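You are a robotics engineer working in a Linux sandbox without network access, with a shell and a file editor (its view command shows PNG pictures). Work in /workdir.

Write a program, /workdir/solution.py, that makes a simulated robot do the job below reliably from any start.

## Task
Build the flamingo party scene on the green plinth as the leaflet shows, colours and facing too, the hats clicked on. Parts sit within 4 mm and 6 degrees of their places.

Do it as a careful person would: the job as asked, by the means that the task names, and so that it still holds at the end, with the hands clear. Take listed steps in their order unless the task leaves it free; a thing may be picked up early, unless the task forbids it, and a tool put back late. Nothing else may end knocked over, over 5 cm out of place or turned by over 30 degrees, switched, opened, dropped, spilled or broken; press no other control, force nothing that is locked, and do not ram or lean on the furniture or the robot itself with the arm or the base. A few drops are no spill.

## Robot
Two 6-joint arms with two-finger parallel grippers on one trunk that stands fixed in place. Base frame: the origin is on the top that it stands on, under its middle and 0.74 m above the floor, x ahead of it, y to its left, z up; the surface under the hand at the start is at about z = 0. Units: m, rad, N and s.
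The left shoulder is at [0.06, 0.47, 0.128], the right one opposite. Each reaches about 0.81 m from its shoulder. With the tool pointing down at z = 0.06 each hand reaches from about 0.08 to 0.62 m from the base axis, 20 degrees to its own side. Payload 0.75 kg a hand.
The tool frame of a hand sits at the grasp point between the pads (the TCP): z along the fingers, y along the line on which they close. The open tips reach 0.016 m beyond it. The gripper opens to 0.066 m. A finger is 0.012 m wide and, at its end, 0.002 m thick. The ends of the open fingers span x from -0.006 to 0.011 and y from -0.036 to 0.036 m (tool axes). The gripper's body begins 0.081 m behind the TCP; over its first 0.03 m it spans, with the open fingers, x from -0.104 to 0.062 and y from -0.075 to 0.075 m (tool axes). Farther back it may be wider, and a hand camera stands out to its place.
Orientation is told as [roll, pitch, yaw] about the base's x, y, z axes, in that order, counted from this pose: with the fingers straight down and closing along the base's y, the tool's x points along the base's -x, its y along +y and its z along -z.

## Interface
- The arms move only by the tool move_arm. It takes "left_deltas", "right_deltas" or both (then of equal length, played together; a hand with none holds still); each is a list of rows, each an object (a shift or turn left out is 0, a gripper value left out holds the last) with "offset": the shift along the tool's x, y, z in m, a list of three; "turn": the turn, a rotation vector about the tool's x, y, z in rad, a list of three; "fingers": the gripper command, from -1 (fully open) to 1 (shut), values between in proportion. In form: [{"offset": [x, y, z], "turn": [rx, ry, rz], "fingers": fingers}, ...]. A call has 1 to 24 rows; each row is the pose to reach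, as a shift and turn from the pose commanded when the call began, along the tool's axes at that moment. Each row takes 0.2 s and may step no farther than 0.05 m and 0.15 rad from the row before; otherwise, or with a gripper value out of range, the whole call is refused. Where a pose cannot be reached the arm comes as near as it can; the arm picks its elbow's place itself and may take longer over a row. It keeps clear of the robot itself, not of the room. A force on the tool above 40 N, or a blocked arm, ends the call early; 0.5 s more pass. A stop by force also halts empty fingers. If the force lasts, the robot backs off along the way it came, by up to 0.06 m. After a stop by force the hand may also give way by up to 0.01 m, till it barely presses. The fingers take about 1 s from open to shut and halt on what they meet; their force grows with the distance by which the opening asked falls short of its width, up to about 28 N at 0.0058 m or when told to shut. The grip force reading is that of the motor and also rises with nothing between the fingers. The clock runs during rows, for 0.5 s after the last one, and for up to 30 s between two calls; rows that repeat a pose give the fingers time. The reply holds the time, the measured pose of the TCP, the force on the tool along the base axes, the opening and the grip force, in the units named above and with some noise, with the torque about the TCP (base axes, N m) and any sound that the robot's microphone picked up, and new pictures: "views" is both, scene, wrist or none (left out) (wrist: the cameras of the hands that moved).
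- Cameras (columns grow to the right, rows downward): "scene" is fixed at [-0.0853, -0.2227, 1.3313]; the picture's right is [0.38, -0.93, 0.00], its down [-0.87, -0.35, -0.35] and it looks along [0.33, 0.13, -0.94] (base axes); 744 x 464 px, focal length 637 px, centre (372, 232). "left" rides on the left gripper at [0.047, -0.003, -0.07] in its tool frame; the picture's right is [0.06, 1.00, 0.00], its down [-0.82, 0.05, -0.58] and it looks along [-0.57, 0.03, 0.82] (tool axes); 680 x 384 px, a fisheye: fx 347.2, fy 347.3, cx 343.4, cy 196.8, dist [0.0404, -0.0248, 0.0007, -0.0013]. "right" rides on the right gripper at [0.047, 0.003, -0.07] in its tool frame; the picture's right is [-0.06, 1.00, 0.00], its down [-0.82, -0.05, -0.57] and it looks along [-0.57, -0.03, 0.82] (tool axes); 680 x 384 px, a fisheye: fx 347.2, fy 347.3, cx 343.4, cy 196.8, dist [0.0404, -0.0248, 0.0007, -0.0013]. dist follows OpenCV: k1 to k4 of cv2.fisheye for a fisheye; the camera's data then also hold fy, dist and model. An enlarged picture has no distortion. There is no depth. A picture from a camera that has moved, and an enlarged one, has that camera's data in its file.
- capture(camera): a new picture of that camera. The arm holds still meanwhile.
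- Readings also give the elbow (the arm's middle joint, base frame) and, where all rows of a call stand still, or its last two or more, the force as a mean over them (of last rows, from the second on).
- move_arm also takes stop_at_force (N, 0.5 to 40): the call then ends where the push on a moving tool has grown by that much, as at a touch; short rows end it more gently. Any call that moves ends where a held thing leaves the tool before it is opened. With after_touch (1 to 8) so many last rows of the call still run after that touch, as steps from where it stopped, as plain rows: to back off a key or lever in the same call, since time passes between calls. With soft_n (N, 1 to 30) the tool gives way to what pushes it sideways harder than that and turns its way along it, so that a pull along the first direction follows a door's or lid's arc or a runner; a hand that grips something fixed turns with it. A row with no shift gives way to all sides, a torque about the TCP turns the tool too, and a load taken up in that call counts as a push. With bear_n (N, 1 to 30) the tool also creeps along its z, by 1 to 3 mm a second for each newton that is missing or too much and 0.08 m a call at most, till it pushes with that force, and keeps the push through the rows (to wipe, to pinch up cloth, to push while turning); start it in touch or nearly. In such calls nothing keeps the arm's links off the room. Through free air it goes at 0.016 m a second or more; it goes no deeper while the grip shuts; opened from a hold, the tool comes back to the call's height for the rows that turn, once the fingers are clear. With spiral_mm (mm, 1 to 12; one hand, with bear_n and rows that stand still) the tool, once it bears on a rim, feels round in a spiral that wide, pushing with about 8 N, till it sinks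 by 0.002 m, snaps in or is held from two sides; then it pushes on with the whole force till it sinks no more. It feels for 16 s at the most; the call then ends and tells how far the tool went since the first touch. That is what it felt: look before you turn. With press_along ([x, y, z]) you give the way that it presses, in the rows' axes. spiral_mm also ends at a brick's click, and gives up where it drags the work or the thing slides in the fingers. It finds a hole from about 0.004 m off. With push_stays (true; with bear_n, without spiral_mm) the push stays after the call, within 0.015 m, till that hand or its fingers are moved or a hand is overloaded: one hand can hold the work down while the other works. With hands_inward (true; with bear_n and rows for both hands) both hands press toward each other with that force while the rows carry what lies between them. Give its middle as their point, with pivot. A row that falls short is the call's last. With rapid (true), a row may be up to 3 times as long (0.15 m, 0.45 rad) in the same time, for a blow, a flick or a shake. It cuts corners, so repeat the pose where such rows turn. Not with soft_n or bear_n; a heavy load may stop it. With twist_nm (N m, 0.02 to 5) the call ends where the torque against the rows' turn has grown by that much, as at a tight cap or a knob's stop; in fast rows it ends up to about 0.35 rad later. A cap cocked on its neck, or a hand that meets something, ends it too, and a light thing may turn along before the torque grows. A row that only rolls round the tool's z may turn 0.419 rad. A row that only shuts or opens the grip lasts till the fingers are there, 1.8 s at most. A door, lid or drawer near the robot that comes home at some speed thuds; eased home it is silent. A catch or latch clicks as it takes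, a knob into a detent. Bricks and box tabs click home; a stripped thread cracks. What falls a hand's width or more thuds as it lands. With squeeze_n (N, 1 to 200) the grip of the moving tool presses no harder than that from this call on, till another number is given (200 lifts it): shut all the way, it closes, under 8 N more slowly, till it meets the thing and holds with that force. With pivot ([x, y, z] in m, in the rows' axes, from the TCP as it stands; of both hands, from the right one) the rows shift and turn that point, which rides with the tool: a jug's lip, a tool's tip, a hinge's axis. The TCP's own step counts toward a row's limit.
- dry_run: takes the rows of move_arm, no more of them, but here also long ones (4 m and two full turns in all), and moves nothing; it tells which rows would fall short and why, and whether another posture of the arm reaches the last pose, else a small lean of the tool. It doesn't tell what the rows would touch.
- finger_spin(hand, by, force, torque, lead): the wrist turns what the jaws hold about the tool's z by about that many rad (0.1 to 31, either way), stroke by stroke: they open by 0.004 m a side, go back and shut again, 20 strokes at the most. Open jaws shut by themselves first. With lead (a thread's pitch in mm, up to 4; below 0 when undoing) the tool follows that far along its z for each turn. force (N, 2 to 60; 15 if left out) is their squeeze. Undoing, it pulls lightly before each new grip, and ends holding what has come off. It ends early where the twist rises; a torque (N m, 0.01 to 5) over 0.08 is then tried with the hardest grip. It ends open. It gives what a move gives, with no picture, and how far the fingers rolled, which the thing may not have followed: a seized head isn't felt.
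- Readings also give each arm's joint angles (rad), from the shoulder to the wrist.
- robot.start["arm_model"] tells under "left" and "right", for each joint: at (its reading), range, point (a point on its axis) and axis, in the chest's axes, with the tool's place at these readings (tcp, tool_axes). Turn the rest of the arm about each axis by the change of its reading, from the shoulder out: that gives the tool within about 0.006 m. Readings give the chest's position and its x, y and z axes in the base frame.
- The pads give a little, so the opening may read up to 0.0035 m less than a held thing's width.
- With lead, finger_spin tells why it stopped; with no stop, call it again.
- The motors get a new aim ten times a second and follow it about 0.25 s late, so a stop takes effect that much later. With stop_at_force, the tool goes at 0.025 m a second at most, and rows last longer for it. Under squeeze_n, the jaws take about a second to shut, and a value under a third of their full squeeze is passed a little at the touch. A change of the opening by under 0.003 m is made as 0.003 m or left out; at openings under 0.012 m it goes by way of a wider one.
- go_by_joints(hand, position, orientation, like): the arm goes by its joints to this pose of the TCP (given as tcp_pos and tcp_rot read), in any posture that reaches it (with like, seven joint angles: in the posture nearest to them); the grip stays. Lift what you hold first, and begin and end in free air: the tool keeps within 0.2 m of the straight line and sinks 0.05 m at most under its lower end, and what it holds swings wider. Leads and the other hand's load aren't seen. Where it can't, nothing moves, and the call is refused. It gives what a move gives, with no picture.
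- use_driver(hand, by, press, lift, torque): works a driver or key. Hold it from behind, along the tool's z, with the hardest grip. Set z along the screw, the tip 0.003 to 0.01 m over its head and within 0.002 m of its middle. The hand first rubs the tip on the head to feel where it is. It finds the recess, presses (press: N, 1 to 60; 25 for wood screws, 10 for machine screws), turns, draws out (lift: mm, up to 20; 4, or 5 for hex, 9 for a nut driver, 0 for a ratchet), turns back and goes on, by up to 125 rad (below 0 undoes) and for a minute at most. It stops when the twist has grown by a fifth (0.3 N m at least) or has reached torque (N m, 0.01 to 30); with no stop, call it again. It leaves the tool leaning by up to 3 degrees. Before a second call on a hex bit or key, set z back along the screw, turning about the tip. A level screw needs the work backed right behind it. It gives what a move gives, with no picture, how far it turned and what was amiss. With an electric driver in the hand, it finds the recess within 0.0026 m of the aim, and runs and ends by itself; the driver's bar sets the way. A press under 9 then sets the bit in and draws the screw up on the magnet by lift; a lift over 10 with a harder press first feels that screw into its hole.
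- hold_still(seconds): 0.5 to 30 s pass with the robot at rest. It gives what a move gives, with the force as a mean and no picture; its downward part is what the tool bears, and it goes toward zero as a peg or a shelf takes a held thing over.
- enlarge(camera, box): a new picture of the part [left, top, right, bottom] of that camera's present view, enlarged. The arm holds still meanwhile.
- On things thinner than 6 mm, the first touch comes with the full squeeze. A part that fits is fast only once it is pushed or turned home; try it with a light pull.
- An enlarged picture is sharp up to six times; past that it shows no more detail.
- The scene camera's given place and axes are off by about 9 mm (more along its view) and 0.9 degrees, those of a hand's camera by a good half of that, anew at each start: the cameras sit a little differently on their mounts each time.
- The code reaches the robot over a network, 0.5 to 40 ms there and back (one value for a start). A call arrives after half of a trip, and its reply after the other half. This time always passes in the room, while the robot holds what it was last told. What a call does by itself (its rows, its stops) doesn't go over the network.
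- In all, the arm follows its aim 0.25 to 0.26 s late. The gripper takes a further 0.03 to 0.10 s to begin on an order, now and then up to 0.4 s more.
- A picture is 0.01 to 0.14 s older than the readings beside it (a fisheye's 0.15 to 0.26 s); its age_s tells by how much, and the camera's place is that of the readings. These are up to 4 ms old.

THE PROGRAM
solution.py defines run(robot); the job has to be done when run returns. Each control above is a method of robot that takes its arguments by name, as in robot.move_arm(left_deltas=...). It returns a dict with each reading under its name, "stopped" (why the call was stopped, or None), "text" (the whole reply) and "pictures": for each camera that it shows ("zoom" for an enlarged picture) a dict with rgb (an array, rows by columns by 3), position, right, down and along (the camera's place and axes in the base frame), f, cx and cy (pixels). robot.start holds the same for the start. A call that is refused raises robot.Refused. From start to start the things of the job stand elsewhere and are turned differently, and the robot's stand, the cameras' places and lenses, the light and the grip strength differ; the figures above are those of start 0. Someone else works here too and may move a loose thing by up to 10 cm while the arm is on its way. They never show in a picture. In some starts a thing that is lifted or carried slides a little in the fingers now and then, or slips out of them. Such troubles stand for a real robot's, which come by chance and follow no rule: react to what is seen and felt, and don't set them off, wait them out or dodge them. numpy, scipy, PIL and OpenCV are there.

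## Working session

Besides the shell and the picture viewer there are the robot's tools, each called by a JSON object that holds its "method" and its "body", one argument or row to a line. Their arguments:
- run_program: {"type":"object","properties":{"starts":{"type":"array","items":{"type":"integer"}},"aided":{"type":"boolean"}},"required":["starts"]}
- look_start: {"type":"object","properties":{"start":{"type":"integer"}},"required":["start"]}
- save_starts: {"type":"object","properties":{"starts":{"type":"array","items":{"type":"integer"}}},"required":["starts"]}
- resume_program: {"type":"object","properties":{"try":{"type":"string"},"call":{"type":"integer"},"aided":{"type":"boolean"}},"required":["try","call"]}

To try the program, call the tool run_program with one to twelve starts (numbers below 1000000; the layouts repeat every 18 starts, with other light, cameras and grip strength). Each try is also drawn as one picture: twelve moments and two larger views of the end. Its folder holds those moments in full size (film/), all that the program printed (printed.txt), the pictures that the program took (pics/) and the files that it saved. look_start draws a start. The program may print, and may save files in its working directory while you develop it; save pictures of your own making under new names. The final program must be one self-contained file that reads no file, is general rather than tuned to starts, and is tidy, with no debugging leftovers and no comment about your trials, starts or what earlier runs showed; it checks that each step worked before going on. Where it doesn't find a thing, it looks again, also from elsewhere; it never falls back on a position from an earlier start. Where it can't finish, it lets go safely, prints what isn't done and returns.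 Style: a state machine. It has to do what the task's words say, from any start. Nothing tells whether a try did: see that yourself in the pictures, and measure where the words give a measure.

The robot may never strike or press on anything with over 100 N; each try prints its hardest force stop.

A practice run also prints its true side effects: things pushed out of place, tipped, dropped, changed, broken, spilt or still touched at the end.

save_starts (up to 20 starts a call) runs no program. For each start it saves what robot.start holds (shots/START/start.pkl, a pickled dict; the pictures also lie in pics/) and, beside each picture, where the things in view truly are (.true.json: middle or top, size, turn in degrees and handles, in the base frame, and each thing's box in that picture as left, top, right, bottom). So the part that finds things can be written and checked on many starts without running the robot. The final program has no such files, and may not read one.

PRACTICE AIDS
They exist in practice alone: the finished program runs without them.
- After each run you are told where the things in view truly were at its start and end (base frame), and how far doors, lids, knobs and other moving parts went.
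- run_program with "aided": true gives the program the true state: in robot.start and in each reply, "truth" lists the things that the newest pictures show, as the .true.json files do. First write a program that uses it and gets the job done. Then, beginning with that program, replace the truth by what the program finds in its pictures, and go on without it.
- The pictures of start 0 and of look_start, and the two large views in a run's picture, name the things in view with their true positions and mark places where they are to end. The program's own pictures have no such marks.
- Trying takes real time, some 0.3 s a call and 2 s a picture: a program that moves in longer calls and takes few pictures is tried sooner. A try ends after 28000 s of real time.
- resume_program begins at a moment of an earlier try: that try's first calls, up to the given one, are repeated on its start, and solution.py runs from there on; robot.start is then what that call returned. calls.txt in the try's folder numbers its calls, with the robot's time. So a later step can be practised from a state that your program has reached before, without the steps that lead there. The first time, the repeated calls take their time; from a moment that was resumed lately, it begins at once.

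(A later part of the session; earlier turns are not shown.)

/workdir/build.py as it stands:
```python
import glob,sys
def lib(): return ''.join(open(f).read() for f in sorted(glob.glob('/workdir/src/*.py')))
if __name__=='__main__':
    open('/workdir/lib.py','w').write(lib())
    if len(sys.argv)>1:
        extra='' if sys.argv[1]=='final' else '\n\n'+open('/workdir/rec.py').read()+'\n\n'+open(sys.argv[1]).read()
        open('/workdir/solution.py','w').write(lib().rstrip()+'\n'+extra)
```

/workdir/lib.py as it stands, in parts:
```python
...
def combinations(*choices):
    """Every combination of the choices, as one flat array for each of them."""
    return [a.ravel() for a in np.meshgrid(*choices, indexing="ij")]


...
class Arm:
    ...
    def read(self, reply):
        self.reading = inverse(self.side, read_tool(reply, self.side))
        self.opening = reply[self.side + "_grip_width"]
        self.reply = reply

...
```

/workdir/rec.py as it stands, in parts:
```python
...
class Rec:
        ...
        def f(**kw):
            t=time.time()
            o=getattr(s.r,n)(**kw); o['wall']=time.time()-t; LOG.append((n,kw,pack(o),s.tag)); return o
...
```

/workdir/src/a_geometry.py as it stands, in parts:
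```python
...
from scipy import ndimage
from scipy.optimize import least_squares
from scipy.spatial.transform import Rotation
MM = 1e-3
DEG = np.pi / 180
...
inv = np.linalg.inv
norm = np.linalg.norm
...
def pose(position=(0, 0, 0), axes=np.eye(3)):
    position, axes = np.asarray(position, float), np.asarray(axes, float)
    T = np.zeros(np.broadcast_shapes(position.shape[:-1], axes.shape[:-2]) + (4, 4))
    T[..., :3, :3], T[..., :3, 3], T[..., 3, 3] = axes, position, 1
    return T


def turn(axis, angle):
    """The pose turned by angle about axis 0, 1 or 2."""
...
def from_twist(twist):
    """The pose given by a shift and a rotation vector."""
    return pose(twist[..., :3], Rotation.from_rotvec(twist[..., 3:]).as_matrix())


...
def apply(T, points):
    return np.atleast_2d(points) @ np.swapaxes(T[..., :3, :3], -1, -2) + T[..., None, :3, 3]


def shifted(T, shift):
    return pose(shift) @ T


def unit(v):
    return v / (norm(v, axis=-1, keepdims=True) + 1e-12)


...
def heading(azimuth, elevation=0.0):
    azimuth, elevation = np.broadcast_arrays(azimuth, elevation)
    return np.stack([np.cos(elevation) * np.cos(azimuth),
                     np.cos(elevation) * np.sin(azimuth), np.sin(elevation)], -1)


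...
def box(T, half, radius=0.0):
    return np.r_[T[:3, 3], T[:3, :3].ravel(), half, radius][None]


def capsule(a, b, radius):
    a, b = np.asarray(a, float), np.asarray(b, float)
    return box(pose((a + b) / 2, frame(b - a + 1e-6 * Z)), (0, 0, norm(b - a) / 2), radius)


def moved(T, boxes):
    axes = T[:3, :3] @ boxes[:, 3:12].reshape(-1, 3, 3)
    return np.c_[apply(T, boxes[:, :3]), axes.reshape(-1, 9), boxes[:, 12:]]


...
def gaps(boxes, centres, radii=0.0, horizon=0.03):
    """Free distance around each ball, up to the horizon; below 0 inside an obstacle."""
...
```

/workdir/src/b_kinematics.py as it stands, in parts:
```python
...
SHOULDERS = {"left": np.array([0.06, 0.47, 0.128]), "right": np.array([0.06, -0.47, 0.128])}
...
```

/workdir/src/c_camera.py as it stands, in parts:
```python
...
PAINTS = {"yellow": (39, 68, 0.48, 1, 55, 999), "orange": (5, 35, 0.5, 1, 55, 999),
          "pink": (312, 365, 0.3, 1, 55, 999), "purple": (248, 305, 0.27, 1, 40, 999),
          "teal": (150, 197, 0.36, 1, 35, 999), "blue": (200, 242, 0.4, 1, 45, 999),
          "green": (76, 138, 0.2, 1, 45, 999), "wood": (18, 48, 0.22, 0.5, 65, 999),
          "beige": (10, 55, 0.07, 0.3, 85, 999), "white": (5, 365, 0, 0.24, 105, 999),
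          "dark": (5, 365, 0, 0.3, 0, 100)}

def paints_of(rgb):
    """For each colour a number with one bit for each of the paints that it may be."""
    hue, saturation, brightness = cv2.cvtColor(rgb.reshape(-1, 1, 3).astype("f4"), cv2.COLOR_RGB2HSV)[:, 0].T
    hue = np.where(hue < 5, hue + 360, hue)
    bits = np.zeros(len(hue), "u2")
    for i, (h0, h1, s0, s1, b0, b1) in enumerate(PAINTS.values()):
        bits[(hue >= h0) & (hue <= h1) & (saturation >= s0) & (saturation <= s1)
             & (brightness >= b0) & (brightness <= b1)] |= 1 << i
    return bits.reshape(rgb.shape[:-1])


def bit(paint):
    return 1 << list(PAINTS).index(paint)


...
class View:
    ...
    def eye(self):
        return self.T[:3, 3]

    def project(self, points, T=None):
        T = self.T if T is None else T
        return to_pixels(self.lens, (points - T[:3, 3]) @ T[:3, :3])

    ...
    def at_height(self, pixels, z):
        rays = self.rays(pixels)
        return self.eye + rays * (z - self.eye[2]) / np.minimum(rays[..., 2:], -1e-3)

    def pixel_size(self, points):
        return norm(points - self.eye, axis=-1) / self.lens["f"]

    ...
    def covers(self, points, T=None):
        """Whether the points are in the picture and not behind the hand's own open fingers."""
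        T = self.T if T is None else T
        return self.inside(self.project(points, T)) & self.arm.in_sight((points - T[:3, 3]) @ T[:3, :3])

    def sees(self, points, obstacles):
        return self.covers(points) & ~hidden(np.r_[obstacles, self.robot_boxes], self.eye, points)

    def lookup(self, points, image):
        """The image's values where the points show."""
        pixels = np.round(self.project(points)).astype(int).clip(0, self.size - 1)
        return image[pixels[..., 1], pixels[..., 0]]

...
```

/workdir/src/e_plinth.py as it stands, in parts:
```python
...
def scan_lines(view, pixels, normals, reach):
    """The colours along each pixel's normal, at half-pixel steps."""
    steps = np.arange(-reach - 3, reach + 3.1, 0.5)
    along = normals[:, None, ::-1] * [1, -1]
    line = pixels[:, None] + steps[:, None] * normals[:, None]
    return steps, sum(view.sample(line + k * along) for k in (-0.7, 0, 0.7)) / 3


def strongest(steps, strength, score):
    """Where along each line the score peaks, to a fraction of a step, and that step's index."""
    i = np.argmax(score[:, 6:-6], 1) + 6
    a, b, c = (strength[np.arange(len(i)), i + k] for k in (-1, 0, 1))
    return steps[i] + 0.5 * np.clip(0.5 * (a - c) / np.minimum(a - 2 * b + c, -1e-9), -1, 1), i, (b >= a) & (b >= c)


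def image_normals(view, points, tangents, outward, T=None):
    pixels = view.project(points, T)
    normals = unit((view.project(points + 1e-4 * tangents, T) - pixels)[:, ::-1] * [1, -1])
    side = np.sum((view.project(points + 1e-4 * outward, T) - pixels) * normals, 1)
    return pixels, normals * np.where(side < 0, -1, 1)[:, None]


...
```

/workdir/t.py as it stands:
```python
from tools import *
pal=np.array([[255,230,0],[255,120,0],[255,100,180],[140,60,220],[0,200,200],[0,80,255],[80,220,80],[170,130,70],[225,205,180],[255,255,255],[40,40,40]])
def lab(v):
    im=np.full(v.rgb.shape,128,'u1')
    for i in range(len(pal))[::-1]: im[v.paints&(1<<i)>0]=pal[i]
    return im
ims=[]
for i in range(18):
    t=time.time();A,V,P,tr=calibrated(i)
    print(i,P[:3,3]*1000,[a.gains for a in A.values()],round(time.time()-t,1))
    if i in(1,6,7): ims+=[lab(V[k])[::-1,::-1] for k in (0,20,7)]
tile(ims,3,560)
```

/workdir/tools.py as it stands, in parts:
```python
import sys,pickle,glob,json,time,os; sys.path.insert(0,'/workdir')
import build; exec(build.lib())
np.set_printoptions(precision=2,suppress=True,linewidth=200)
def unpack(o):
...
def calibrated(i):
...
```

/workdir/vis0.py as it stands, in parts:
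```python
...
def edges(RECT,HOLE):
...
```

View /workdir/viz/a.png

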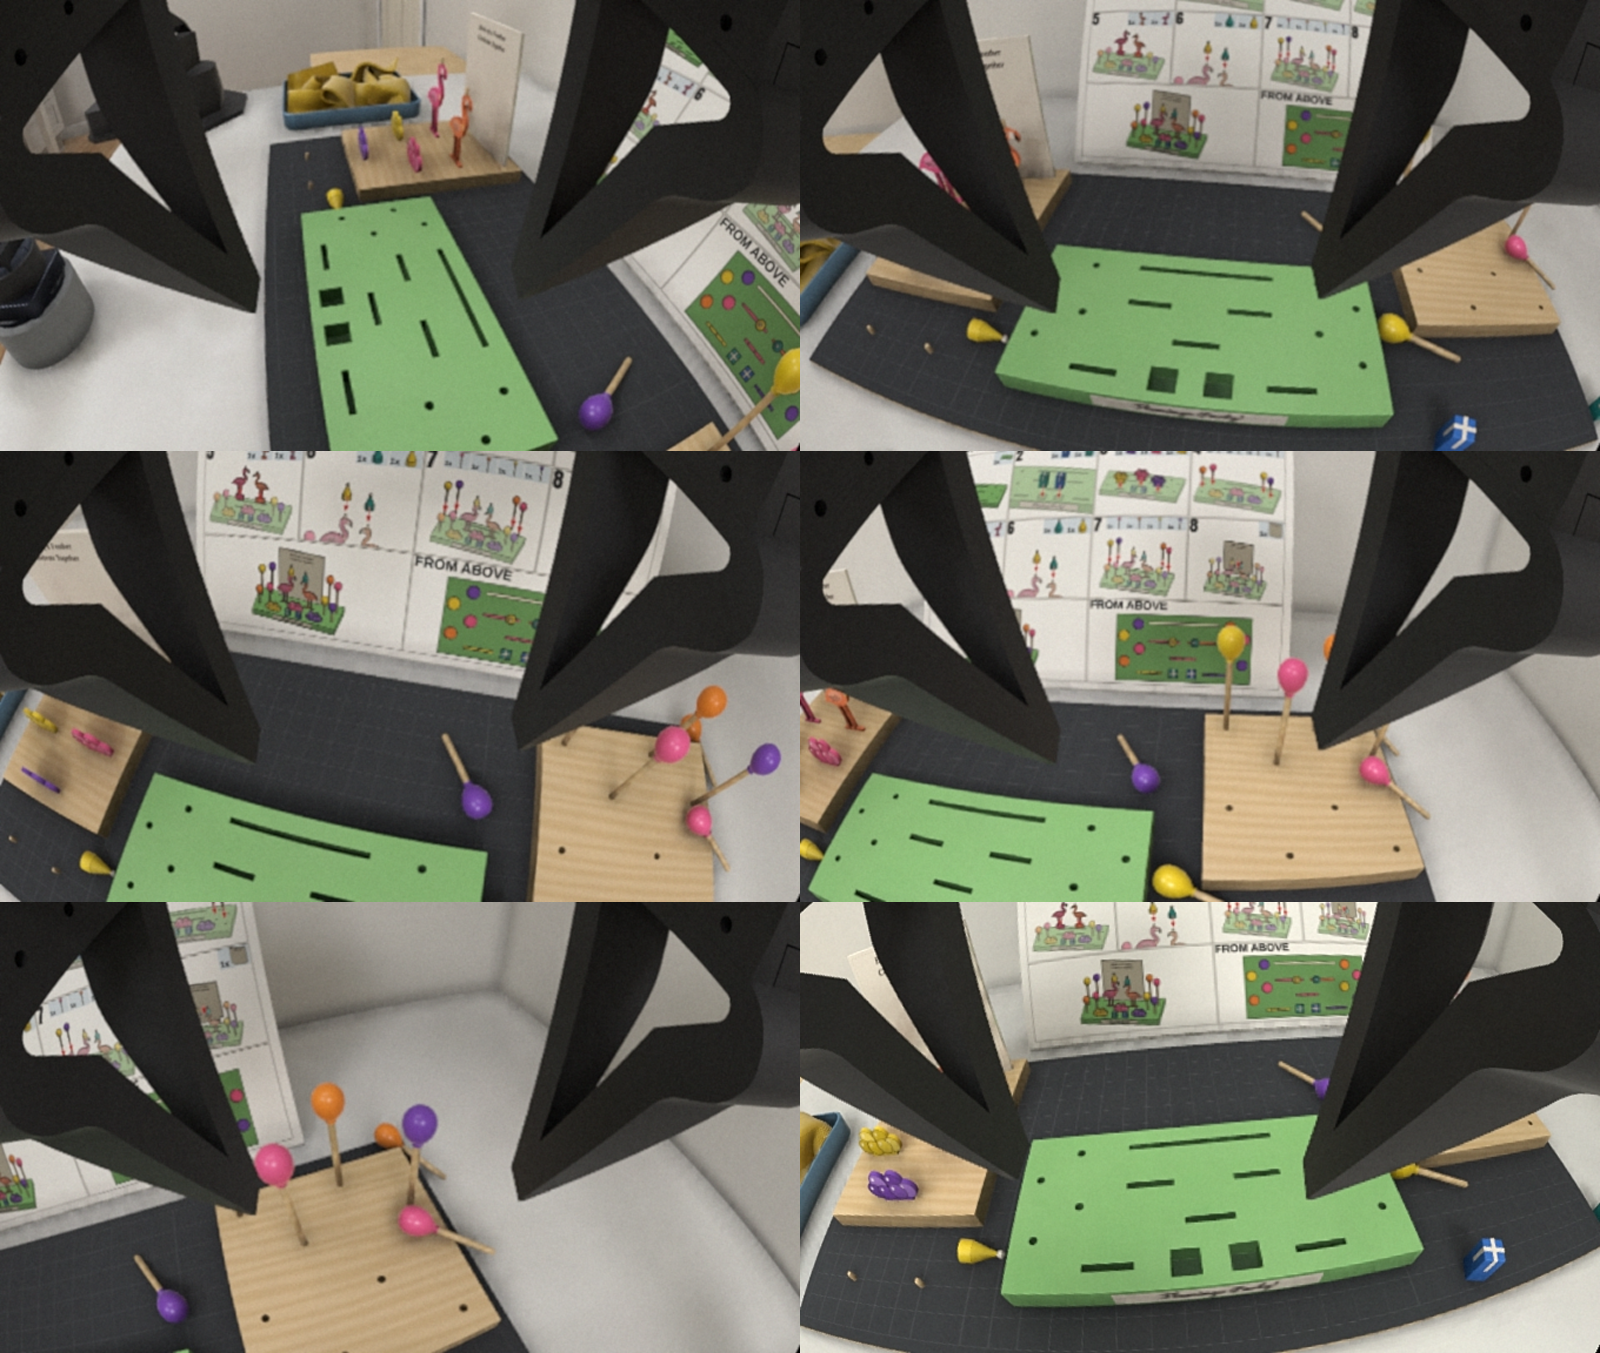

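```bash
cd /workdir && python3 - <<'E'
p='/workdir/src/c_camera.py';s=open(p).read()
a=s.index('def paints_of(');b=s.index('def bit(')
s=s[:a]+'''def paint_table():
    """For each colour a number with one bit for each of the paints that it may be."""
    colours = np.stack(combinations(*[np.arange(1.5, 256, 4)] * 3), -1).astype("f4")
    hue, saturation, brightness = cv2.cvtColor(colours[:, None], cv2.COLOR_RGB2HSV)[:, 0].T
    hue = np.where(hue < 5, hue + 360, hue)
    bits = np.zeros(len(hue), "u2")
    for i, (h0, h1, s0, s1, b0, b1) in enumerate(PAINTS.values()):
        bits[(hue >= h0) & (hue <= h1) & (saturation >= s0) & (saturation <= s1)
             & (brightness >= b0) & (brightness <= b1)] |= 1 << i
    return bits.reshape(64, 64, 64)


PAINT_TABLE = paint_table()


def paints_of(rgb):
    return PAINT_TABLE[tuple(np.moveaxis(rgb.astype("u1") // 4, -1, 0))]


'''+s[b:]
open(p,'w').write(s)
p='/workdir/tools.py';s=open(p).read()
s=s.replace("np.set_printoptions(","os.path.exists('/workdir/viz/a.png') and os.remove('/workdir/viz/a.png')\nnp.set_printoptions(",1)
s=s.replace("import build; exec(build.lib())","import build; open('/workdir/lib.py','w').write(build.lib()); exec(compile(build.lib(),'/workdir/lib.py','exec'))")
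open(p,'w').write(s)
E
python3 t.py
```

```text
0 [309.9  -45.47  26.1 ] [array([1.  , 1.01, 1.04]), array([0.99, 1.  , 1.02])] 3.1
1 [315.72 -44.41  26.02] [array([1.07, 1.09, 1.14]), array([1.08, 1.13, 1.19])] 3.1
2 [313.06 -40.05  26.05] [array([1.11, 1.11, 1.16]), array([1.11, 1.1 , 1.14])] 2.8
3 [317.75 -44.44  25.99] [array([0.86, 0.86, 0.89]), array([0.91, 0.93, 0.98])] 3.0
4 [313.34 -44.93  26.06] [array([1.02, 1.08, 1.14]), array([1.07, 1.1 , 1.12])] 3.0
5 [309.56 -44.24  25.99] [array([0.86, 0.89, 0.96]), array([0.97, 1.03, 1.12])] 2.8
6 [308.51 -45.68  25.95] [array([0.86, 0.91, 0.96]), array([0.95, 0.96, 0.98])] 2.9
7 [310.81 -47.01  26.01] [array([0.98, 1.  , 0.99]), array([0.91, 0.9 , 0.87])] 2.9
8 [312.74 -44.97  26.11] [array([1.23, 1.24, 1.28]), array([1.26, 1.26, 1.23])] 3.0
9 [312.68 -47.33  26.07] [array([1.13, 1.19, 1.24]), array([1.02, 1.05, 1.09])] 3.2
10 [304.89 -42.7   25.96] [array([1.04, 1.1 , 1.18]), array([1.01, 1.06, 1.17])] 3.2
11 [306.64 -45.24  26.13] [array([0.95, 0.94, 0.94]), array([1.06, 1.09, 1.12])] 3.0
12 [310.18 -46.29  25.99] [array([0.95, 0.93, 0.93]), array([0.98, 0.97, 0.97])] 2.8
13 [264.03 -44.72  26.02] [array([1.18, 1.21, 1.2 ]), array([1.02, 1.08, 1.1 ])] 2.7
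14 [315.81 -45.15  26.01] [array([1.07, 1.1 , 1.17]), array([1.11, 1.14, 1.2 ])] 3.0
15 [313.8  -48.31  26.13] [array([1.11, 1.13, 1.23]), array([1.07, 1.09, 1.16])] 3.0
16 [271.07 -43.81  25.92] [array([0.99, 0.99, 1.  ]), array([1.02, 1.04, 1.09])] 2.8
17 [311.06 -42.99  25.95] [array([0.95, 0.97, 1.03]), array([0.87, 0.99, 1.12])] 3.0
```

View /workdir/viz/a.png

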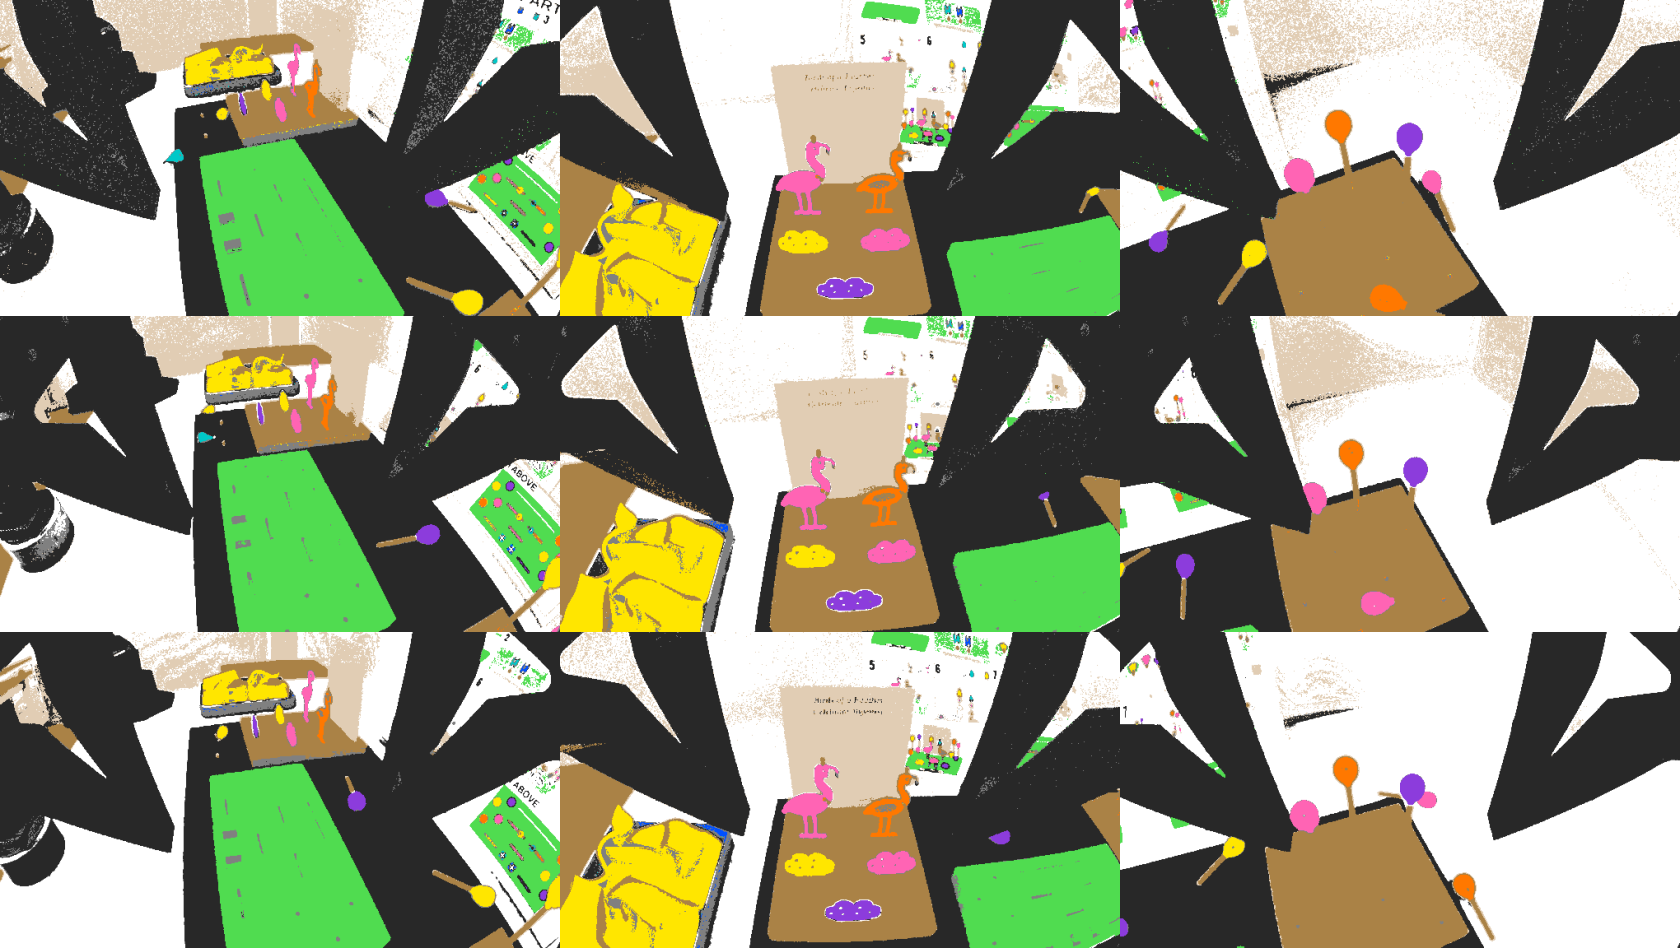

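```bash
cd /workdir && sed -i 's/"beige": (10, 55, 0.07, 0.3, 85, 999)/"beige": (10, 52, 0.095, 0.3, 85, 999)/' src/c_camera.py && cat > src/f_shapes.py <<'E'
# ------------------------------------------------------------ the kit's parts
# A part's frame: origin in the middle of its foot, z up along it; flat parts lie in its yz plane.
# Measures are given in mm. The paint "own" stands for the part's colour.

@dataclass
class Piece:
    """A convex solid: its corners, its paint, and the obstacle that it makes."""
    corners: np.ndarray
    paint: str
    box: np.ndarray


def lathed(profile, paint="own", y=0):
    """A piece turned from (height, radius) pairs."""
    height, radius = np.array(profile).T * MM
    rings = heading(np.arange(20) * 18 * DEG) * radius[:, None, None] + height[:, None, None] * Z + y * MM * Y
    length = np.ptp(height)
    rounding = min(radius.max() if length > 1.5 * radius.max() else 0.6 * radius.max(), length / 2)
    half = np.array([radius.max(), radius.max(), length / 2]) - rounding
    return Piece(rings.reshape(-1, 3), paint, box(pose((0, y * MM, height.min() + length / 2)), half, rounding))


def cut(outline, paint="own", thickness=4):
    """A piece cut from a board along an outline of (y, z) pairs."""
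    outline = np.array(outline, "f4")
    corners = np.array([(x, *point) for x in (-thickness / 2, thickness / 2) for point in outline]) * MM
    middle, size, angle = cv2.minAreaRect(outline)
    T = pose(np.r_[0, middle] * MM) @ turn(0, angle * DEG)
    return Piece(corners, paint, box(T, np.r_[thickness, size] / 2 * MM))


def oblong(left, right, bottom, top):
    return [(left, bottom), (right, bottom), (right, top), (left, top)]


def oval(y, z, half_width, half_height):
    return heading(np.arange(24) * 15 * DEG)[:, :2] * (half_width, half_height) + (y, z)


def strip(a, b, width):
    side = unit(np.subtract(b, a)[::-1] * (1, -1)) * width / 2
    return [a + side, b + side, b - side, a - side]


@dataclass
class Shape:
    kind: str
    pieces: list
    heart: tuple    # the middle of its thickest coloured stretch (y, z), and the radius there
    marks: list     # points that show a paint: position, the way that they face or 0, paint
    holds: list     # where the fingers may close: height on it (y, z), width, turn about z or None for any
    turns: int      # how many turns about z leave it alike; 0 for all
    depth: float    # how deep it goes into its seat

    def __post_init__(self):
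        self.girth, self.heart = self.heart[2] * MM, np.r_[0, self.heart[:2]] * MM
        self.depth *= MM
        self.boxes = np.vstack([piece.box for piece in self.pieces])
        self.corners = np.vstack([piece.corners for piece in self.pieces])
        self.starts = np.cumsum([len(piece.corners) for piece in self.pieces])[:-1]
        self.height = self.corners[:, 2].max()
        self.balls = np.vstack([balls_of(row) for row in self.boxes])
        self.mark_points, self.mark_normals = (np.array([np.broadcast_to(m[k], 3) for m in self.marks]) for k in (0, 1))
        self.mark_points = self.mark_points * MM


def balls_of(row):
    """Balls (x, y, z, radius) that fill a rounded box."""
    radius = row[15] + row[12:15].min()
    core = row[12:15] - row[12:15].min()
    spacing = max(5 * MM, core.max() / 6)
    points = np.stack(combinations(*(np.linspace(-h, h, 1 + int(np.ceil(2 * h / spacing - 0.2))) * (h > 0.5 * MM)
                                     for h in core)), -1)
    return np.c_[points @ row[3:12].reshape(3, 3).T + row[:3], np.full(len(points), radius)]


def balloon(kind, length):
    neck = length - 28.5
    head = [(2, 2.5), (5.8, 6.4), (11.2, 9.3), (17.1, 10.3), (22.2, 9.6), (26.8, 6.4), (28.3, 2.5)]
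    pieces = [lathed([(0, 1.45), (1.6, 2.5), (neck, 2.5)], "wood"), lathed([(neck, 3.4), (neck + 2, 2.4)]),
              lathed([(neck + height, radius) for height, radius in head])]
    marks = [((0, 0, neck + height), 0, "own") for height in (3, 7, 17, 25)]
    marks += [((0, 0, height), 0, "wood") for height in np.linspace(4, neck - 4, 5)]
    holds = [((0, neck + 17), 20.5, None), ((0, neck - 10), 5, None), ((0, neck - 22), 5, None), ((0, 10), 5, None)]
    return Shape(kind, pieces, (0, neck + 17, 10), marks, holds, 0, 14)


def flamingo(kind, legs, body, tail, neck, head, peg):
    pieces = [cut(oblong(-15, 15, 0, 15.5)), cut(oval(*body)), cut(tail), cut(oval(*head, 7, 7))]
    pieces += [cut(oblong(y - 2, y + 2, 15.5, body[1] - body[3] + 2)) for y in legs]
    pieces += [cut(strip(np.array(a), np.array(b), 7.5)) for a, b in zip(neck, neck[1:] + [head])]
    pieces += [cut(np.add([(5, -3), (13, -8), (14, -1), (5, 4)], head), None),
               lathed([(peg[1] - 8.5, 2), (peg[1] - 1.2, 2), (peg[1], 1)], "wood", peg[0])]
    spots = [(body[0] + 0.8 * body[2], body[1]), (body[0] - body[2], body[1] - 3), (body[0], body[1] - 0.75 * body[3]),
             *neck[1:], (head[0] - 3, head[1]), *((y, z) for y in legs for z in (25, 38))]
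    holds = [(spot, 4, 90) for spot in (body[:2], neck[1], head)]
    return Shape(kind, pieces, (*body[:2], 8), [((0, *spot), 0, "own") for spot in spots], holds, 1, 14)


def bunch():
    rounds = [(-15.5, 23.5), (-5.5, 22), (5.5, 22.5), (15.5, 23.5), (-8, 35), (8, 35)]
    pieces = [cut(oblong(-15, 15, 0, 16))] + [cut(oval(*middle, 8.6, 9)) for middle in rounds]
    marks = [((0, y, z), 0, "own") for y, z in ((-21, 23), (21, 23), (-10, 40), (10, 40), (0, 27), (-8, 18), (8, 18))]
    return Shape("bunch", pieces, (0, 27, 8), marks, [((0, 30), 4, 90), ((0, 23.5), 48, 0)], 2, 14)


def present():
    corners = [(x * a, y * b, 13.75 + z * c) for x, y, z in itertools.product((-1, 1), repeat=3)
               for a, b, c in np.array([8, 8, 13.75]) - 0.6 * (1 - np.eye(3))]
    pieces = [Piece(np.array(corners) * MM, "own", box(pose(14 * MM * Z), np.array([8, 8, 14]) * MM))]
    marks = [((0, 0, 28), Z, "white"), ((0, 0, 0), -Z, "own")]
    for normal in (X, Y, -X, -Y):
        marks += [(8 * normal + 23 * Z, normal, "white"), (8 * normal + 5 * Z, normal, "own")]
        marks += [(8 * normal + 5 * np.cross(normal, Z) + height * Z, normal, "own") for height in (3, 25)]
    return Shape("present", pieces, (0, 13, 8), marks, [((0, 21), 16, 0), ((0, 21), 16, 90)], 4, 10)


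def hat():
    pieces = [lathed([(0, 8), (9.4, 8)]), lathed([(9.4, 7.5), (25.5, 1.4)]),
              lathed([(25.3, 1.5), (26.7, 2.85), (29.1, 2.85), (31, 0.7)], "white")]
    marks = [((0, 0, height), 0, "own") for height in (1, 8, 15, 19, 22)] + [((0, 0, 28), 0, "white")]
    return Shape("hat", pieces, (0, 7, 7), marks, [((0, 5), 16, None)], 0, 8)


def backdrop():
    pieces = [cut(oblong(-50, 50, 0, 14), "beige"), cut(oblong(-65, 65, 14, 166), "beige")]
    marks = [((0, y, z), 0, "beige") for y in (-60, 0, 60) for z in (40, 100, 161)]
    return Shape("backdrop", pieces, (0, 90, 30), marks, [((y, 146), 4, 90) for y in (-35, 0, 35)], 1, 14)


@dataclass(eq=False)
class Part:
    colour: str
    shape: Shape
    seat: np.ndarray        # the mouth of its seat, on the plinth or on its bearer
    bearer: "Part" = None
    T: np.ndarray = None    # where it was last seen
    seated: bool = False

    def __str__(self):
        return f"{self.colour} {self.shape.kind}"

    @property
    def heart(self):
        return apply(self.T, self.shape.heart)[0]

    def paint(self, name):
        return self.colour if name == "own" else name


def kit():
    """The parts in the leaflet's order."""
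    def seat(spot, angle=0):
        return pose((*spot[:2], 0)) @ turn(2, angle * DEG)

    short, tall = balloon("short balloon", 74), balloon("tall balloon", 113)
    pegs = (15.5, 118), (14, 106)
    large = flamingo("flamingo", (-7, 3), (-2, 61, 21, 13), [(-30, 52), (-17, 53), (-20, 64)],
                     [(14, 66), (19, 78), (10, 92)], (15, 103), pegs[0])
    small = flamingo("flamingo", (-5, 4), (-2, 56, 18.5, 11), [(-25, 48), (-14, 49), (-17, 59)],
                     [(12, 60), (17, 70), (9, 82)], (13, 92), pegs[1])
    flamingos = [Part("pink", large, seat(SLOTS[3], 180)), Part("orange", small, seat(SLOTS[4]))]
    return ([Part(colour, present(), seat(slot)) for colour, slot in zip(("teal", "blue"), SLOTS[6:])]
            + [Part(colour, bunch(), seat(SLOTS[i])) for colour, i in (("pink", 2), ("yellow", 0), ("purple", 1))]
            + [Part(colour, short, seat(HOLES[i]))
               for colour, i in (("pink", 1), ("yellow", 2), ("orange", 0), ("purple", 3))]
            + flamingos
            + [Part(colour, hat(), pose(np.r_[0, peg] * MM), bearer)
               for colour, peg, bearer in zip(("yellow", "teal"), pegs, flamingos)]
            + [Part(colour, tall, seat(HOLES[i]))
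               for colour, i in (("purple", 5), ("yellow", 4), ("orange", 6), ("pink", 7))]
            + [Part("beige", backdrop(), seat(SLOTS[5]))])


E
cat > src/g_seeing.py <<'E'
# ------------------------------------------------------------- seeing the parts

def outline(shape, T, view, spacing):
    """Points on the shape's outline in the view, the way that it runs there, and their pieces."""
    corners = apply(T, shape.corners)
    pixels = view.project(corners).astype("f4")
    hulls = [cv2.convexHull(flat, returnPoints=False)[:, 0] + start
             for flat, start in zip(np.split(pixels, shape.starts), np.r_[0, shape.starts])]
    a, b = np.concatenate(hulls), np.concatenate([np.roll(hull, -1) for hull in hulls])
    owner = np.repeat(np.arange(len(hulls)), [len(hull) for hull in hulls])
    lengths = norm(pixels[b] - pixels[a], axis=1) + 1e-6
    normals = (pixels[b] - pixels[a])[:, ::-1] * [1, -1] / lengths[:, None]
    ends = np.cumsum(lengths)
    stations = np.arange(0, ends[-1], max(spacing, ends[-1] / 400))
    edge = np.searchsorted(ends, stations)
    share = ((ends[edge] - stations) / lengths[edge])[:, None]
    points = share * corners[a[edge]] + (1 - share) * corners[b[edge]]
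    beside = share * pixels[a[edge]] + (1 - share) * pixels[b[edge]] + 1.5 * normals[edge]
    beyond = beside @ normals.T - np.sum(pixels[a] * normals, 1)
    free = (np.maximum.reduceat(beyond, np.flatnonzero(np.diff(owner, prepend=-1)), axis=1) > 0).all(1)
    return points[free], unit(corners[b] - corners[a])[edge[free]], owner[edge[free]]


def find_edges(part, T, view, obstacles, reach):
    """Looks across the outline for the part's edges. Gives the outline's points, the normals of the
    planes of sight through them, how far out along these the edges lie, and how many were looked for."""
    size = view.pixel_size(apply(T, part.shape.heart)[0])
    points, tangents, owner = outline(part.shape, T, view, max(1.2 * MM / size, 2.5))
    wanted = np.array([bit(part.paint(p.paint)) if p.paint else 0 for p in part.shape.pieces])[owner]
    rays = unit(points - view.eye)
    planes = unit(np.cross(tangents, rays))
    keep = (wanted > 0) & view.sees(points - 3 * MM * rays, obstacles)
    points, tangents, planes, wanted = points[keep], tangents[keep], planes[keep], wanted[keep]
    pixels, normals = image_normals(view, points, tangents, planes)
    scale = np.sum((view.project(points + 1e-4 * planes) - pixels) * normals, 1) / 1e-4
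    reach = int(np.clip(np.ceil(reach / size), 2, 30))
    steps, colours = scan_lines(view, pixels, normals, reach)
    slope = 2 * norm(ndimage.gaussian_filter1d(colours, 1.5, axis=1, order=1), axis=2)
    painted = paints_of(colours) & wanted[:, None] > 0
    within, without = np.roll(painted, 3, 1) | np.roll(painted, 5, 1), np.roll(painted, -4, 1)
    score = np.sqrt(slope) * within * np.where(without, 0.25, 1) * np.exp(-0.5 * (steps / reach) ** 2)
    score *= (slope >= np.roll(slope, 1, 1)) & (slope >= np.roll(slope, -1, 1)) & (slope > 4)
    shift, i, _ = strongest(steps, slope, score)
    good = score[np.arange(len(i)), i] > np.where(wanted & (bit("wood") | bit("beige")), 0.3, 1.5)
    return points[good], planes[good], (shift / scale)[good], len(points)


@dataclass
class Fit:
    T: np.ndarray
    doubt: np.ndarray   # covariance of a shift and a turn about the part's heart, in base axes
    support: float      # the share of the outline that lies on edges


def fit_outline(part, T, views, obstacles, reaches=(5, 3, 1.5), slack=(6 * MM, 0.3), play=1.0 * MM):
    """Moves the part till its outline lies on the views' edges. Each view may be off by the play."""
    prior = np.diag(np.repeat(slack, 3) ** -2.0)
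    moved_by, view_shifts = np.zeros(6), np.zeros((len(views), 3))
    for reach in reaches:
        pivot = apply(T, part.shape.heart)[0]
        found = [find_edges(part, shifted(T, shift), view, obstacles, reach * MM)
                 for view, shift in zip(views, view_shifts)]
        which = np.repeat(np.arange(len(views)), [len(f[0]) for f in found])
        points, planes, distances = (np.concatenate([f[k] for f in found]) for k in range(3))
        noise = np.array([0.15 * MM + 0.5 * view.pixel_size(pivot) for view in views])[which]
        J = np.zeros((len(points), len(views) + 2, 3))
        J[:, 0], J[:, 1] = planes, np.cross(points - pivot, planes)
        J[np.arange(len(points)), which + 2] = planes
        J = J.reshape(len(points), 3 * len(views) + 6)
        stiffness = block_diag(prior, np.eye(3 * len(views)) / play ** 2)
        now, step = np.r_[moved_by, view_shifts.ravel()], np.zeros(J.shape[1])
        for leniency in (0.5, 0.25, 0.12, 0.06, 0.0):
            spread = noise + leniency * reach * MM
            weights = 0.3 / (noise ** 2 * (1 + ((distances - J @ step) / spread) ** 2) ** 2)
            information = (J.T * weights) @ J + stiffness
            step = np.linalg.solve(information, J.T @ (weights * distances) - stiffness @ now)
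        T = pose(pivot) @ from_twist(step[:6]) @ pose(-pivot) @ T
        moved_by, view_shifts = moved_by + step[:6], view_shifts + step[6:].reshape(-1, 3)
    on_edges = np.sum(np.abs(distances - J @ step) < 2 * noise)
    return Fit(T, inv(information)[:6, :6], on_edges / (10 + sum(f[3] for f in found)))


def likeness(part, poses, views, obstacles):
    """For each pose, the share of the part's marks that show their paint."""
    shape = part.shape
    points, normals = apply(poses, shape.mark_points), shape.mark_normals @ np.swapaxes(poses[..., :3, :3], -1, -2)
    wanted = np.array([bit(part.paint(mark[2])) for mark in shape.marks])
    hits, looks = 0.5, 1.0
    for view in views:
        facing = np.sum(normals * unit(view.eye - points), -1)
        shown = ((facing > 0.35) | (facing == 0)) & view.sees(points, obstacles)
        hits = hits + (shown & (view.lookup(points, view.paints) & wanted > 0)).sum(-1)
        looks = looks + shown.sum(-1)
    return hits / looks


def find_spots(colour, views, obstacles):
    """Where thick things of the colour are, as (point, radius) pairs."""
    points, sizes = [], []
    depths = []
    for view in views:
        mask = cv2.morphologyEx((view.paints & bit(colour) > 0).astype("u1"), cv2.MORPH_CLOSE, np.ones((5, 5)))
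        depth = cv2.GaussianBlur(cv2.distanceTransform(mask, cv2.DIST_L2, 3), (5, 5), 0)
        depths.append(depth)
        peaks = ((depth > 2) & (depth == cv2.dilate(depth, np.ones((15, 15))))).astype("u1")
        for pixel in cv2.connectedComponentsWithStats(peaks)[3][1:]:
            line = view.at_height(pixel, np.arange(0.004, 0.135, 0.002)[:, None])
            radius = depth[int(pixel[1]), int(pixel[0])] * view.pixel_size(line)
            points.append(line[(radius > 2.5 * MM) & (radius < 16 * MM) & (norm(line - view.eye, axis=1) < 0.6)])
    points = np.concatenate(points + [np.zeros((0, 3))])
    points = points[gaps(obstacles, points) > 1 * MM]

    def thickness(places):
        total, seen, count = 0.0, 0, 0.5
        for view, depth in zip(views, depths):
            shown = view.covers(places) & (norm(places - view.eye, axis=-1) < 0.55)
            radius = np.minimum(view.lookup(places, depth) * view.pixel_size(places), 11 * MM) * shown
            total, seen, count = total + radius, seen + (radius > 1.5 * MM), count + shown
        return total / count * (seen >= 2)

    spots, scores = [], thickness(points)
    nudges = np.stack(combinations(*[np.arange(-4, 5, 2) * MM] * 3), -1)
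    while len(spots) < 10 and scores.max(initial=0) > 1.8 * MM:
        start = points[scores.argmax()]
        around = thickness(start + nudges)
        weights = np.maximum(around - 0.85 * around.max(), 0)
        spots.append((start + weights @ nudges / weights.sum(), around.max()))
        scores[norm(points - start, axis=1) < 17 * MM] = 0
    return spots


def resting_poses(shape, spot):
    """The ways that a part may stand or lie with its heart at the spot."""
    if shape.turns == 0:
        count = 72 if shape.height > 0.05 else 24
        yaw, lean, roll = combinations(np.arange(count) * 360 / count, (60, 72, 82, 92, 103), 0)
        yaw, lean, roll = np.r_[0, yaw], np.r_[0, lean], np.r_[0, roll]
    else:
        ways = ((0, 0), (180, 0), (90, 0)) if shape.turns == 4 else ((0, 0), (90, 0), (-90, 0), (65, 0), (-65, 0))
        yaw, way = combinations(np.arange(0, 360, 10), np.arange(len(ways)))
        lean, roll = np.array(ways)[way].T
    return pose(spot) @ turn(2, yaw * DEG) @ turn(1, lean * DEG) @ turn(2, roll * DEG) @ pose(-shape.heart)


E
cat > src/h_scene.py <<'E'
# ---------------------------------------------------------------- the scene

MAT_TOP, RACK_TOP, CLUTTER_TOP = 6 * MM, 22 * MM, 85 * MM


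def votes(views, points, *paints):
    """How many views cover each point, and how many of them show each of the paints there."""
    counts = np.zeros((1 + len(paints),) + points.shape[:-1], "u1")
    for view in views:
        shown = view.covers(points) & (norm(points - view.eye, axis=-1) < 0.5)
        bits = view.lookup(points, view.paints)
        counts += np.array([shown] + [shown & (bits & paint > 0) for paint in paints])
    return counts


def blocks(mask, cell, corner, top, least_area):
    """Boxes that stand on the table under the mask's large patches."""
    mask = cv2.morphologyEx(mask.astype("u1"), cv2.MORPH_CLOSE, np.ones((3, 3)))
    mask = cv2.morphologyEx(mask, cv2.MORPH_OPEN, np.ones((11, 11)))
    found = [np.zeros((0, 16))]
    for contour in cv2.findContours(mask, cv2.RETR_EXTERNAL, cv2.CHAIN_APPROX_NONE)[0]:
        if cv2.contourArea(contour) * cell ** 2 > least_area:
            points = contour[:, 0, ::-1] * cell + corner
            angle = cv2.minAreaRect(points.astype("f4"))[2] * DEG
            low, high = np.percentile(points @ turn(2, angle)[:2, :2], (7, 93), axis=0)
            T = turn(2, angle) @ pose(np.r_[(low + high) / 2, top / 2])
            found.append(box(T, np.r_[high - low + cell, top] / 2))
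    return np.vstack(found)


def find_leaflet(views, plinth):
    """The leaning plane behind the plinth in which the views agree on the leaflet's green drawings."""
    across, up = combinations(np.arange(-0.3, 0.3, 0.008), np.arange(0.03, 0.36, 0.008))
    sheet = np.c_[0 * up, across, up]
    views = [view for view in views if view.T[:3, 2] @ plinth[:3, 0] > 0.1]

    def plane(foot, lean):
        return plinth @ pose((foot, 0, -PLINTH_TOP)) @ turn(1, lean)

    def agreement(place):
        seen, green = votes(views, apply(plane(*place), sheet), bit("green")).astype(float)
        return np.sum(green * (green - 1)) / (np.sum(green * (seen - 1)) + 100)

    best = max(itertools.product(np.arange(0.14, 0.32, 0.02), np.arange(0.1, 0.6, 0.15)), key=agreement)
    for step in (0.01, 0.005):
        best = max((np.add(best, (i * step, j * step * 8)) for i in (-1, 0, 1) for j in (-1, 0, 1)), key=agreement)
    seen, green = votes(views, apply(plane(*best), sheet), bit("green"))
    drawn = across[(green > 1) & (green > 0.7 * seen)]
    left, right = (drawn.max() + 0.04, drawn.min() - 0.04) if len(drawn) > 50 else (0.3, -0.3)
    return box(plane(*best) @ pose((0.05, (left + right) / 2, 0.2)), (0.052, (left - right) / 2, 0.22))


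class Scene:
    """What is known about the table: the plinth, the furniture and the parts."""

    def __init__(self, plinth, views):
        self.plinth, self.parts = plinth, kit()
        cell, corner = 2.5 * MM, np.array([0.08, -0.5])
        x, y = np.meshgrid(np.arange(0.08, 0.6, cell), np.arange(-0.5, 0.5, cell), indexing="ij")
        self.leaflet = find_leaflet(views, plinth)
        table = np.dstack([x, y, 0 * x])
        in_front = (table - self.leaflet[0, :3]) @ self.leaflet[0, 3:12:3] < -0.055
        seen, dark, white = votes(views, table + MAT_TOP * Z, bit("dark"), bit("white"))
        self.mat = blocks((seen > 0) & (white < 0.5 * seen) & (dark > white) & in_front, cell, corner, MAT_TOP, 0.04)
        seen, wood, ground = votes(views, table + RACK_TOP * Z, bit("wood"), bit("dark") | bit("green"))
        self.racks = blocks((wood > 0.3 * seen) & (ground < 0.15 * seen) & (wood > 1), cell, corner, RACK_TOP, 0.008)
        seen, cloth = votes(views, table + 0.04 * Z, bit("yellow") | bit("blue") | bit("teal"))
        clutter = blocks(cloth > 0.4 * seen, cell, corner, CLUTTER_TOP, 0.004)
        clutter[:, 12:14] += 0.02
        slab = box(plinth @ pose(-PLINTH_TOP / 2 * Z), (*PLINTH_HALF, PLINTH_TOP / 2))
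        self.floors = np.vstack([box(pose(-0.1 * Z), (2, 2, 0.1)), self.mat, self.racks, slab])
        room = [box(pose((1.72, 0, 0)), (1, 2, 2)), capsule(0 * Z, 1.3 * Z, 0.055)]
        room += [box(pose((0, y, 0)), (2, 1, 2)) for y in (-1.63, 1.63)]
        room += [box(pose(foot * [1, 1, 0]), (0.1, 0.1, 0.03)) for foot in SHOULDERS.values()]
        self.furniture = np.vstack([self.floors, self.leaflet, clutter, *room])

    def things(self, *without):
        """The parts that are known to be somewhere, as obstacles."""
        return np.vstack([np.zeros((0, 16))] + [moved(part.T, part.shape.boxes) for part in self.parts
                                                if part.T is not None and part not in without])

    def obstacles(self, *without):
        return np.r_[self.furniture, self.things(*without)]

    def mouth(self, part):
        return (part.bearer.T if part.bearer else self.plinth) @ part.seat

    def goal(self, part):
        return self.mouth(part) @ pose(-part.shape.depth * Z)

    def could_rest(self, shape, poses, leeway):
        """Whether a part at each pose would touch something below without lying in it."""
        balls = apply(poses, shape.balls[:, :3])
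        clear = gaps(self.floors, balls, shape.balls[:, 3], 0.05)
        plugged = (poses[..., 2, 2] > 0.97) & (np.abs(poses[..., 2, 3] - 10 * MM) < 4 * MM + leeway)
        return plugged | ((clear.min(-1) > -leeway) & (clear.min(-1) < leeway + 0.012))

    def try_at(self, part, spot, views):
        """The pose at the spot in which the part looks most like the views, and how much it does."""
        others = self.obstacles(part, *(p for p in self.parts if p.T is not None and norm(p.heart - spot) < 0.012))
        views = [view for view in views if view.sees(spot + 0.008 * unit(view.eye - spot), others)]
        views = sorted(views, key=lambda view: view.pixel_size(spot))[:7]
        poses = resting_poses(part.shape, spot)
        poses = poses[self.could_rest(part.shape, poses, 7 * MM)]
        best = (0.0, None)
        if len(views) < 2 or not len(poses):
            return best
        scores = likeness(part, poses, views, others[:0])
        for _ in range(4):
            if scores.max() < max(0.55, best[0]):
                break
            first = poses[scores.argmax()]
            T = fit_outline(part, first, views, others, (5, 3)).T
            fit = fit_outline(part, T, views, others, (2.5, 1.5))
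            if self.could_rest(part.shape, fit.T, 4 * MM):
                best = max(best, (likeness(part, fit.T, views, others) * fit.support, fit.T), key=lambda b: b[0])
            alike = [0, 2] if part.shape.turns == 1 else [2]
            scores[(np.sum(poses[:, :3, alike] * first[:3, alike], 1) > np.cos(20 * DEG)).all(1)] = 0
        return best

    def find(self, parts, views):
        """Looks for the parts in the views. Those that aren't found get no pose."""
        for part in parts:
            part.T = None
        for colour in {part.colour for part in parts} - {"beige"}:
            wanted = [part for part in parts if part.colour == colour]
            known = moved(np.eye(4), self.things(*(part for part in self.parts if part.colour != colour)))
            spots = [spot for spot, _ in find_spots(colour, views, self.furniture)
                     if gaps(known, spot[None])[0] > 3 * MM]
            trials = [(*self.try_at(part, spot, views), part) for part in wanted for spot in spots]
            for score, T, part in sorted(trials, key=lambda trial: -trial[0]):
                taken = self.things(*(other for other in self.parts if other.colour != colour))
                if score > 0.3 and part.T is None and gaps(taken, apply(T, part.shape.heart))[0] > 2 * MM:
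                    part.T, part.score = T, score


E
sed -i 's/^from scipy.optimize import least_squares/from scipy.linalg import block_diag\nfrom scipy.optimize import least_squares/' src/a_geometry.py
cat > t.py <<'E'
from tools import *
for i in range(18):
    A,V,P,tr=calibrated(i);t=time.time()
    S=Scene(P,V)
    def ext(b):
        b=moved(inv(P),b[None])[0];R=b[3:12].reshape(3,3);e=np.abs(R)@b[12:15];return np.round(np.r_[b[0]-e[0],b[0]+e[0],b[1]-e[1],b[1]+e[1]]*1000).astype(int).tolist()
    L=moved(inv(P),S.leaflet)[0];R=L[3:12].reshape(3,3);f=L[:3]-R@[.05,0,.2]
    print(i,round(time.time()-t,1),[ext(b) for b in S.mat],[ext(b) for b in S.racks],[ext(b) for b in S.furniture[len(S.floors)+1:-6]],np.round([f[0]*1000,np.degrees(np.arcsin(R[0,2])),(L[1]-L[13])*1000,(L[1]+L[13])*1000]))
E
python3 t.py
```

```text
0 2.7 [[-100, 199, -284, 278]] [[9, 175, -319, -161], [-3, 163, 158, 312]] [[-99, 140, 348, 565]] [ 220.   32. -244.  196.]
1 2.6 [[-101, 200, -312, 309]] [[9, 175, -320, -162], [-4, 164, 160, 311]] [[-98, 138, 348, 564]] [ 235.   25. -204.  236.]
2 2.6 [[-101, 200, -316, 307]] [[6, 176, -321, -161], [-5, 165, 159, 311]] [[-97, 138, 352, 560]] [ 230.   27. -228.  228.]
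3 2.8 [[-101, 199, -317, 310]] [[9, 175, -319, -161], [-3, 165, 158, 312]] [[-97, 139, 348, 564]] [ 225.   29. -212.  228.]
4 2.9 [[-100, 201, -317, 308]] [[7, 175, -319, -161], [-4, 164, 158, 311]] [[-99, 139, 348, 564]] [ 230.   28. -196.  244.]
5 2.7 [[-100, 200, -317, 306]] [[7, 176, -321, -162], [-5, 166, 159, 311]] [[-98, 138, 347, 564]] [ 240.   25. -228.  228.]
6 2.6 [[-101, 201, -317, 307]] [[9, 175, -319, -161], [-2, 174, 159, 312]] [[-96, 137, 349, 565]] [ 230.   27. -204.  196.]
7 2.8 [[-100, 201, -317, 311]] [[8, 173, -319, -161], [-3, 165, 161, 311]] [[-101, 141, 348, 567]] [ 230.   27. -204.  228.]
8 3.0 [[-100, 199, -312, 305]] [[8, 175, -320, -161], [-4, 164, 158, 311]] [[-98, 141, 350, 565]] [ 235.   25. -124.  252.]
9 3.0 [[-101, 199, -304, 312]] [[10, 173, -319, -161], [-4, 179, 161, 311]] [[-98, 135, 351, 566]] [ 230.   27. -204.  180.]
10 2.9 [[-100, 199, -316, 301]] [[9, 175, -320, -161], [-5, 171, 158, 311]] [[-98, 136, 348, 562]] [ 230.   27. -156.  284.]
11 3.0 [[-101, 200, -312, 314]] [[10, 175, -319, -161], [-3, 174, 159, 309]] [[-98, 137, 349, 564]] [ 240.   25. -228.  164.]
12 2.9 [[-99, 199, -290, 283]] [[9, 174, -320, -162], [-4, 163, 160, 310]] [[-97, 138, 350, 565]] [ 230.   27. -204.  180.]
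13 2.8 [[-101, 200, -287, 281]] [[12, 174, -319, -162], [-3, 180, 161, 311]] [[-95, 138, 353, 564]] [ 240.   29. -220.  228.]
14 2.9 [[-100, 199, -316, 304]] [[9, 175, -319, -161], [-4, 169, 158, 311]] [[-98, 138, 348, 564]] [ 230.   29. -252.  212.]
15 2.9 [[-100, 200, -314, 316]] [[10, 175, -318, -160], [-2, 165, 159, 310]] [[-100, 142, 345, 569]] [ 225.   29. -180.  260.]
16 2.9 [[-100, 201, -313, 305]] [[10, 174, -320, -160], [-2, 174, 160, 310]] [[-97, 136, 350, 563]] [ 235.   25. -188.  228.]
17 3.0 [[-100, 201, -288, 282]] [[10, 175, -321, -161], [-2, 166, 159, 312]] [[-97, 139, 349, 562]] [ 240.   25. -220.  212.]
```

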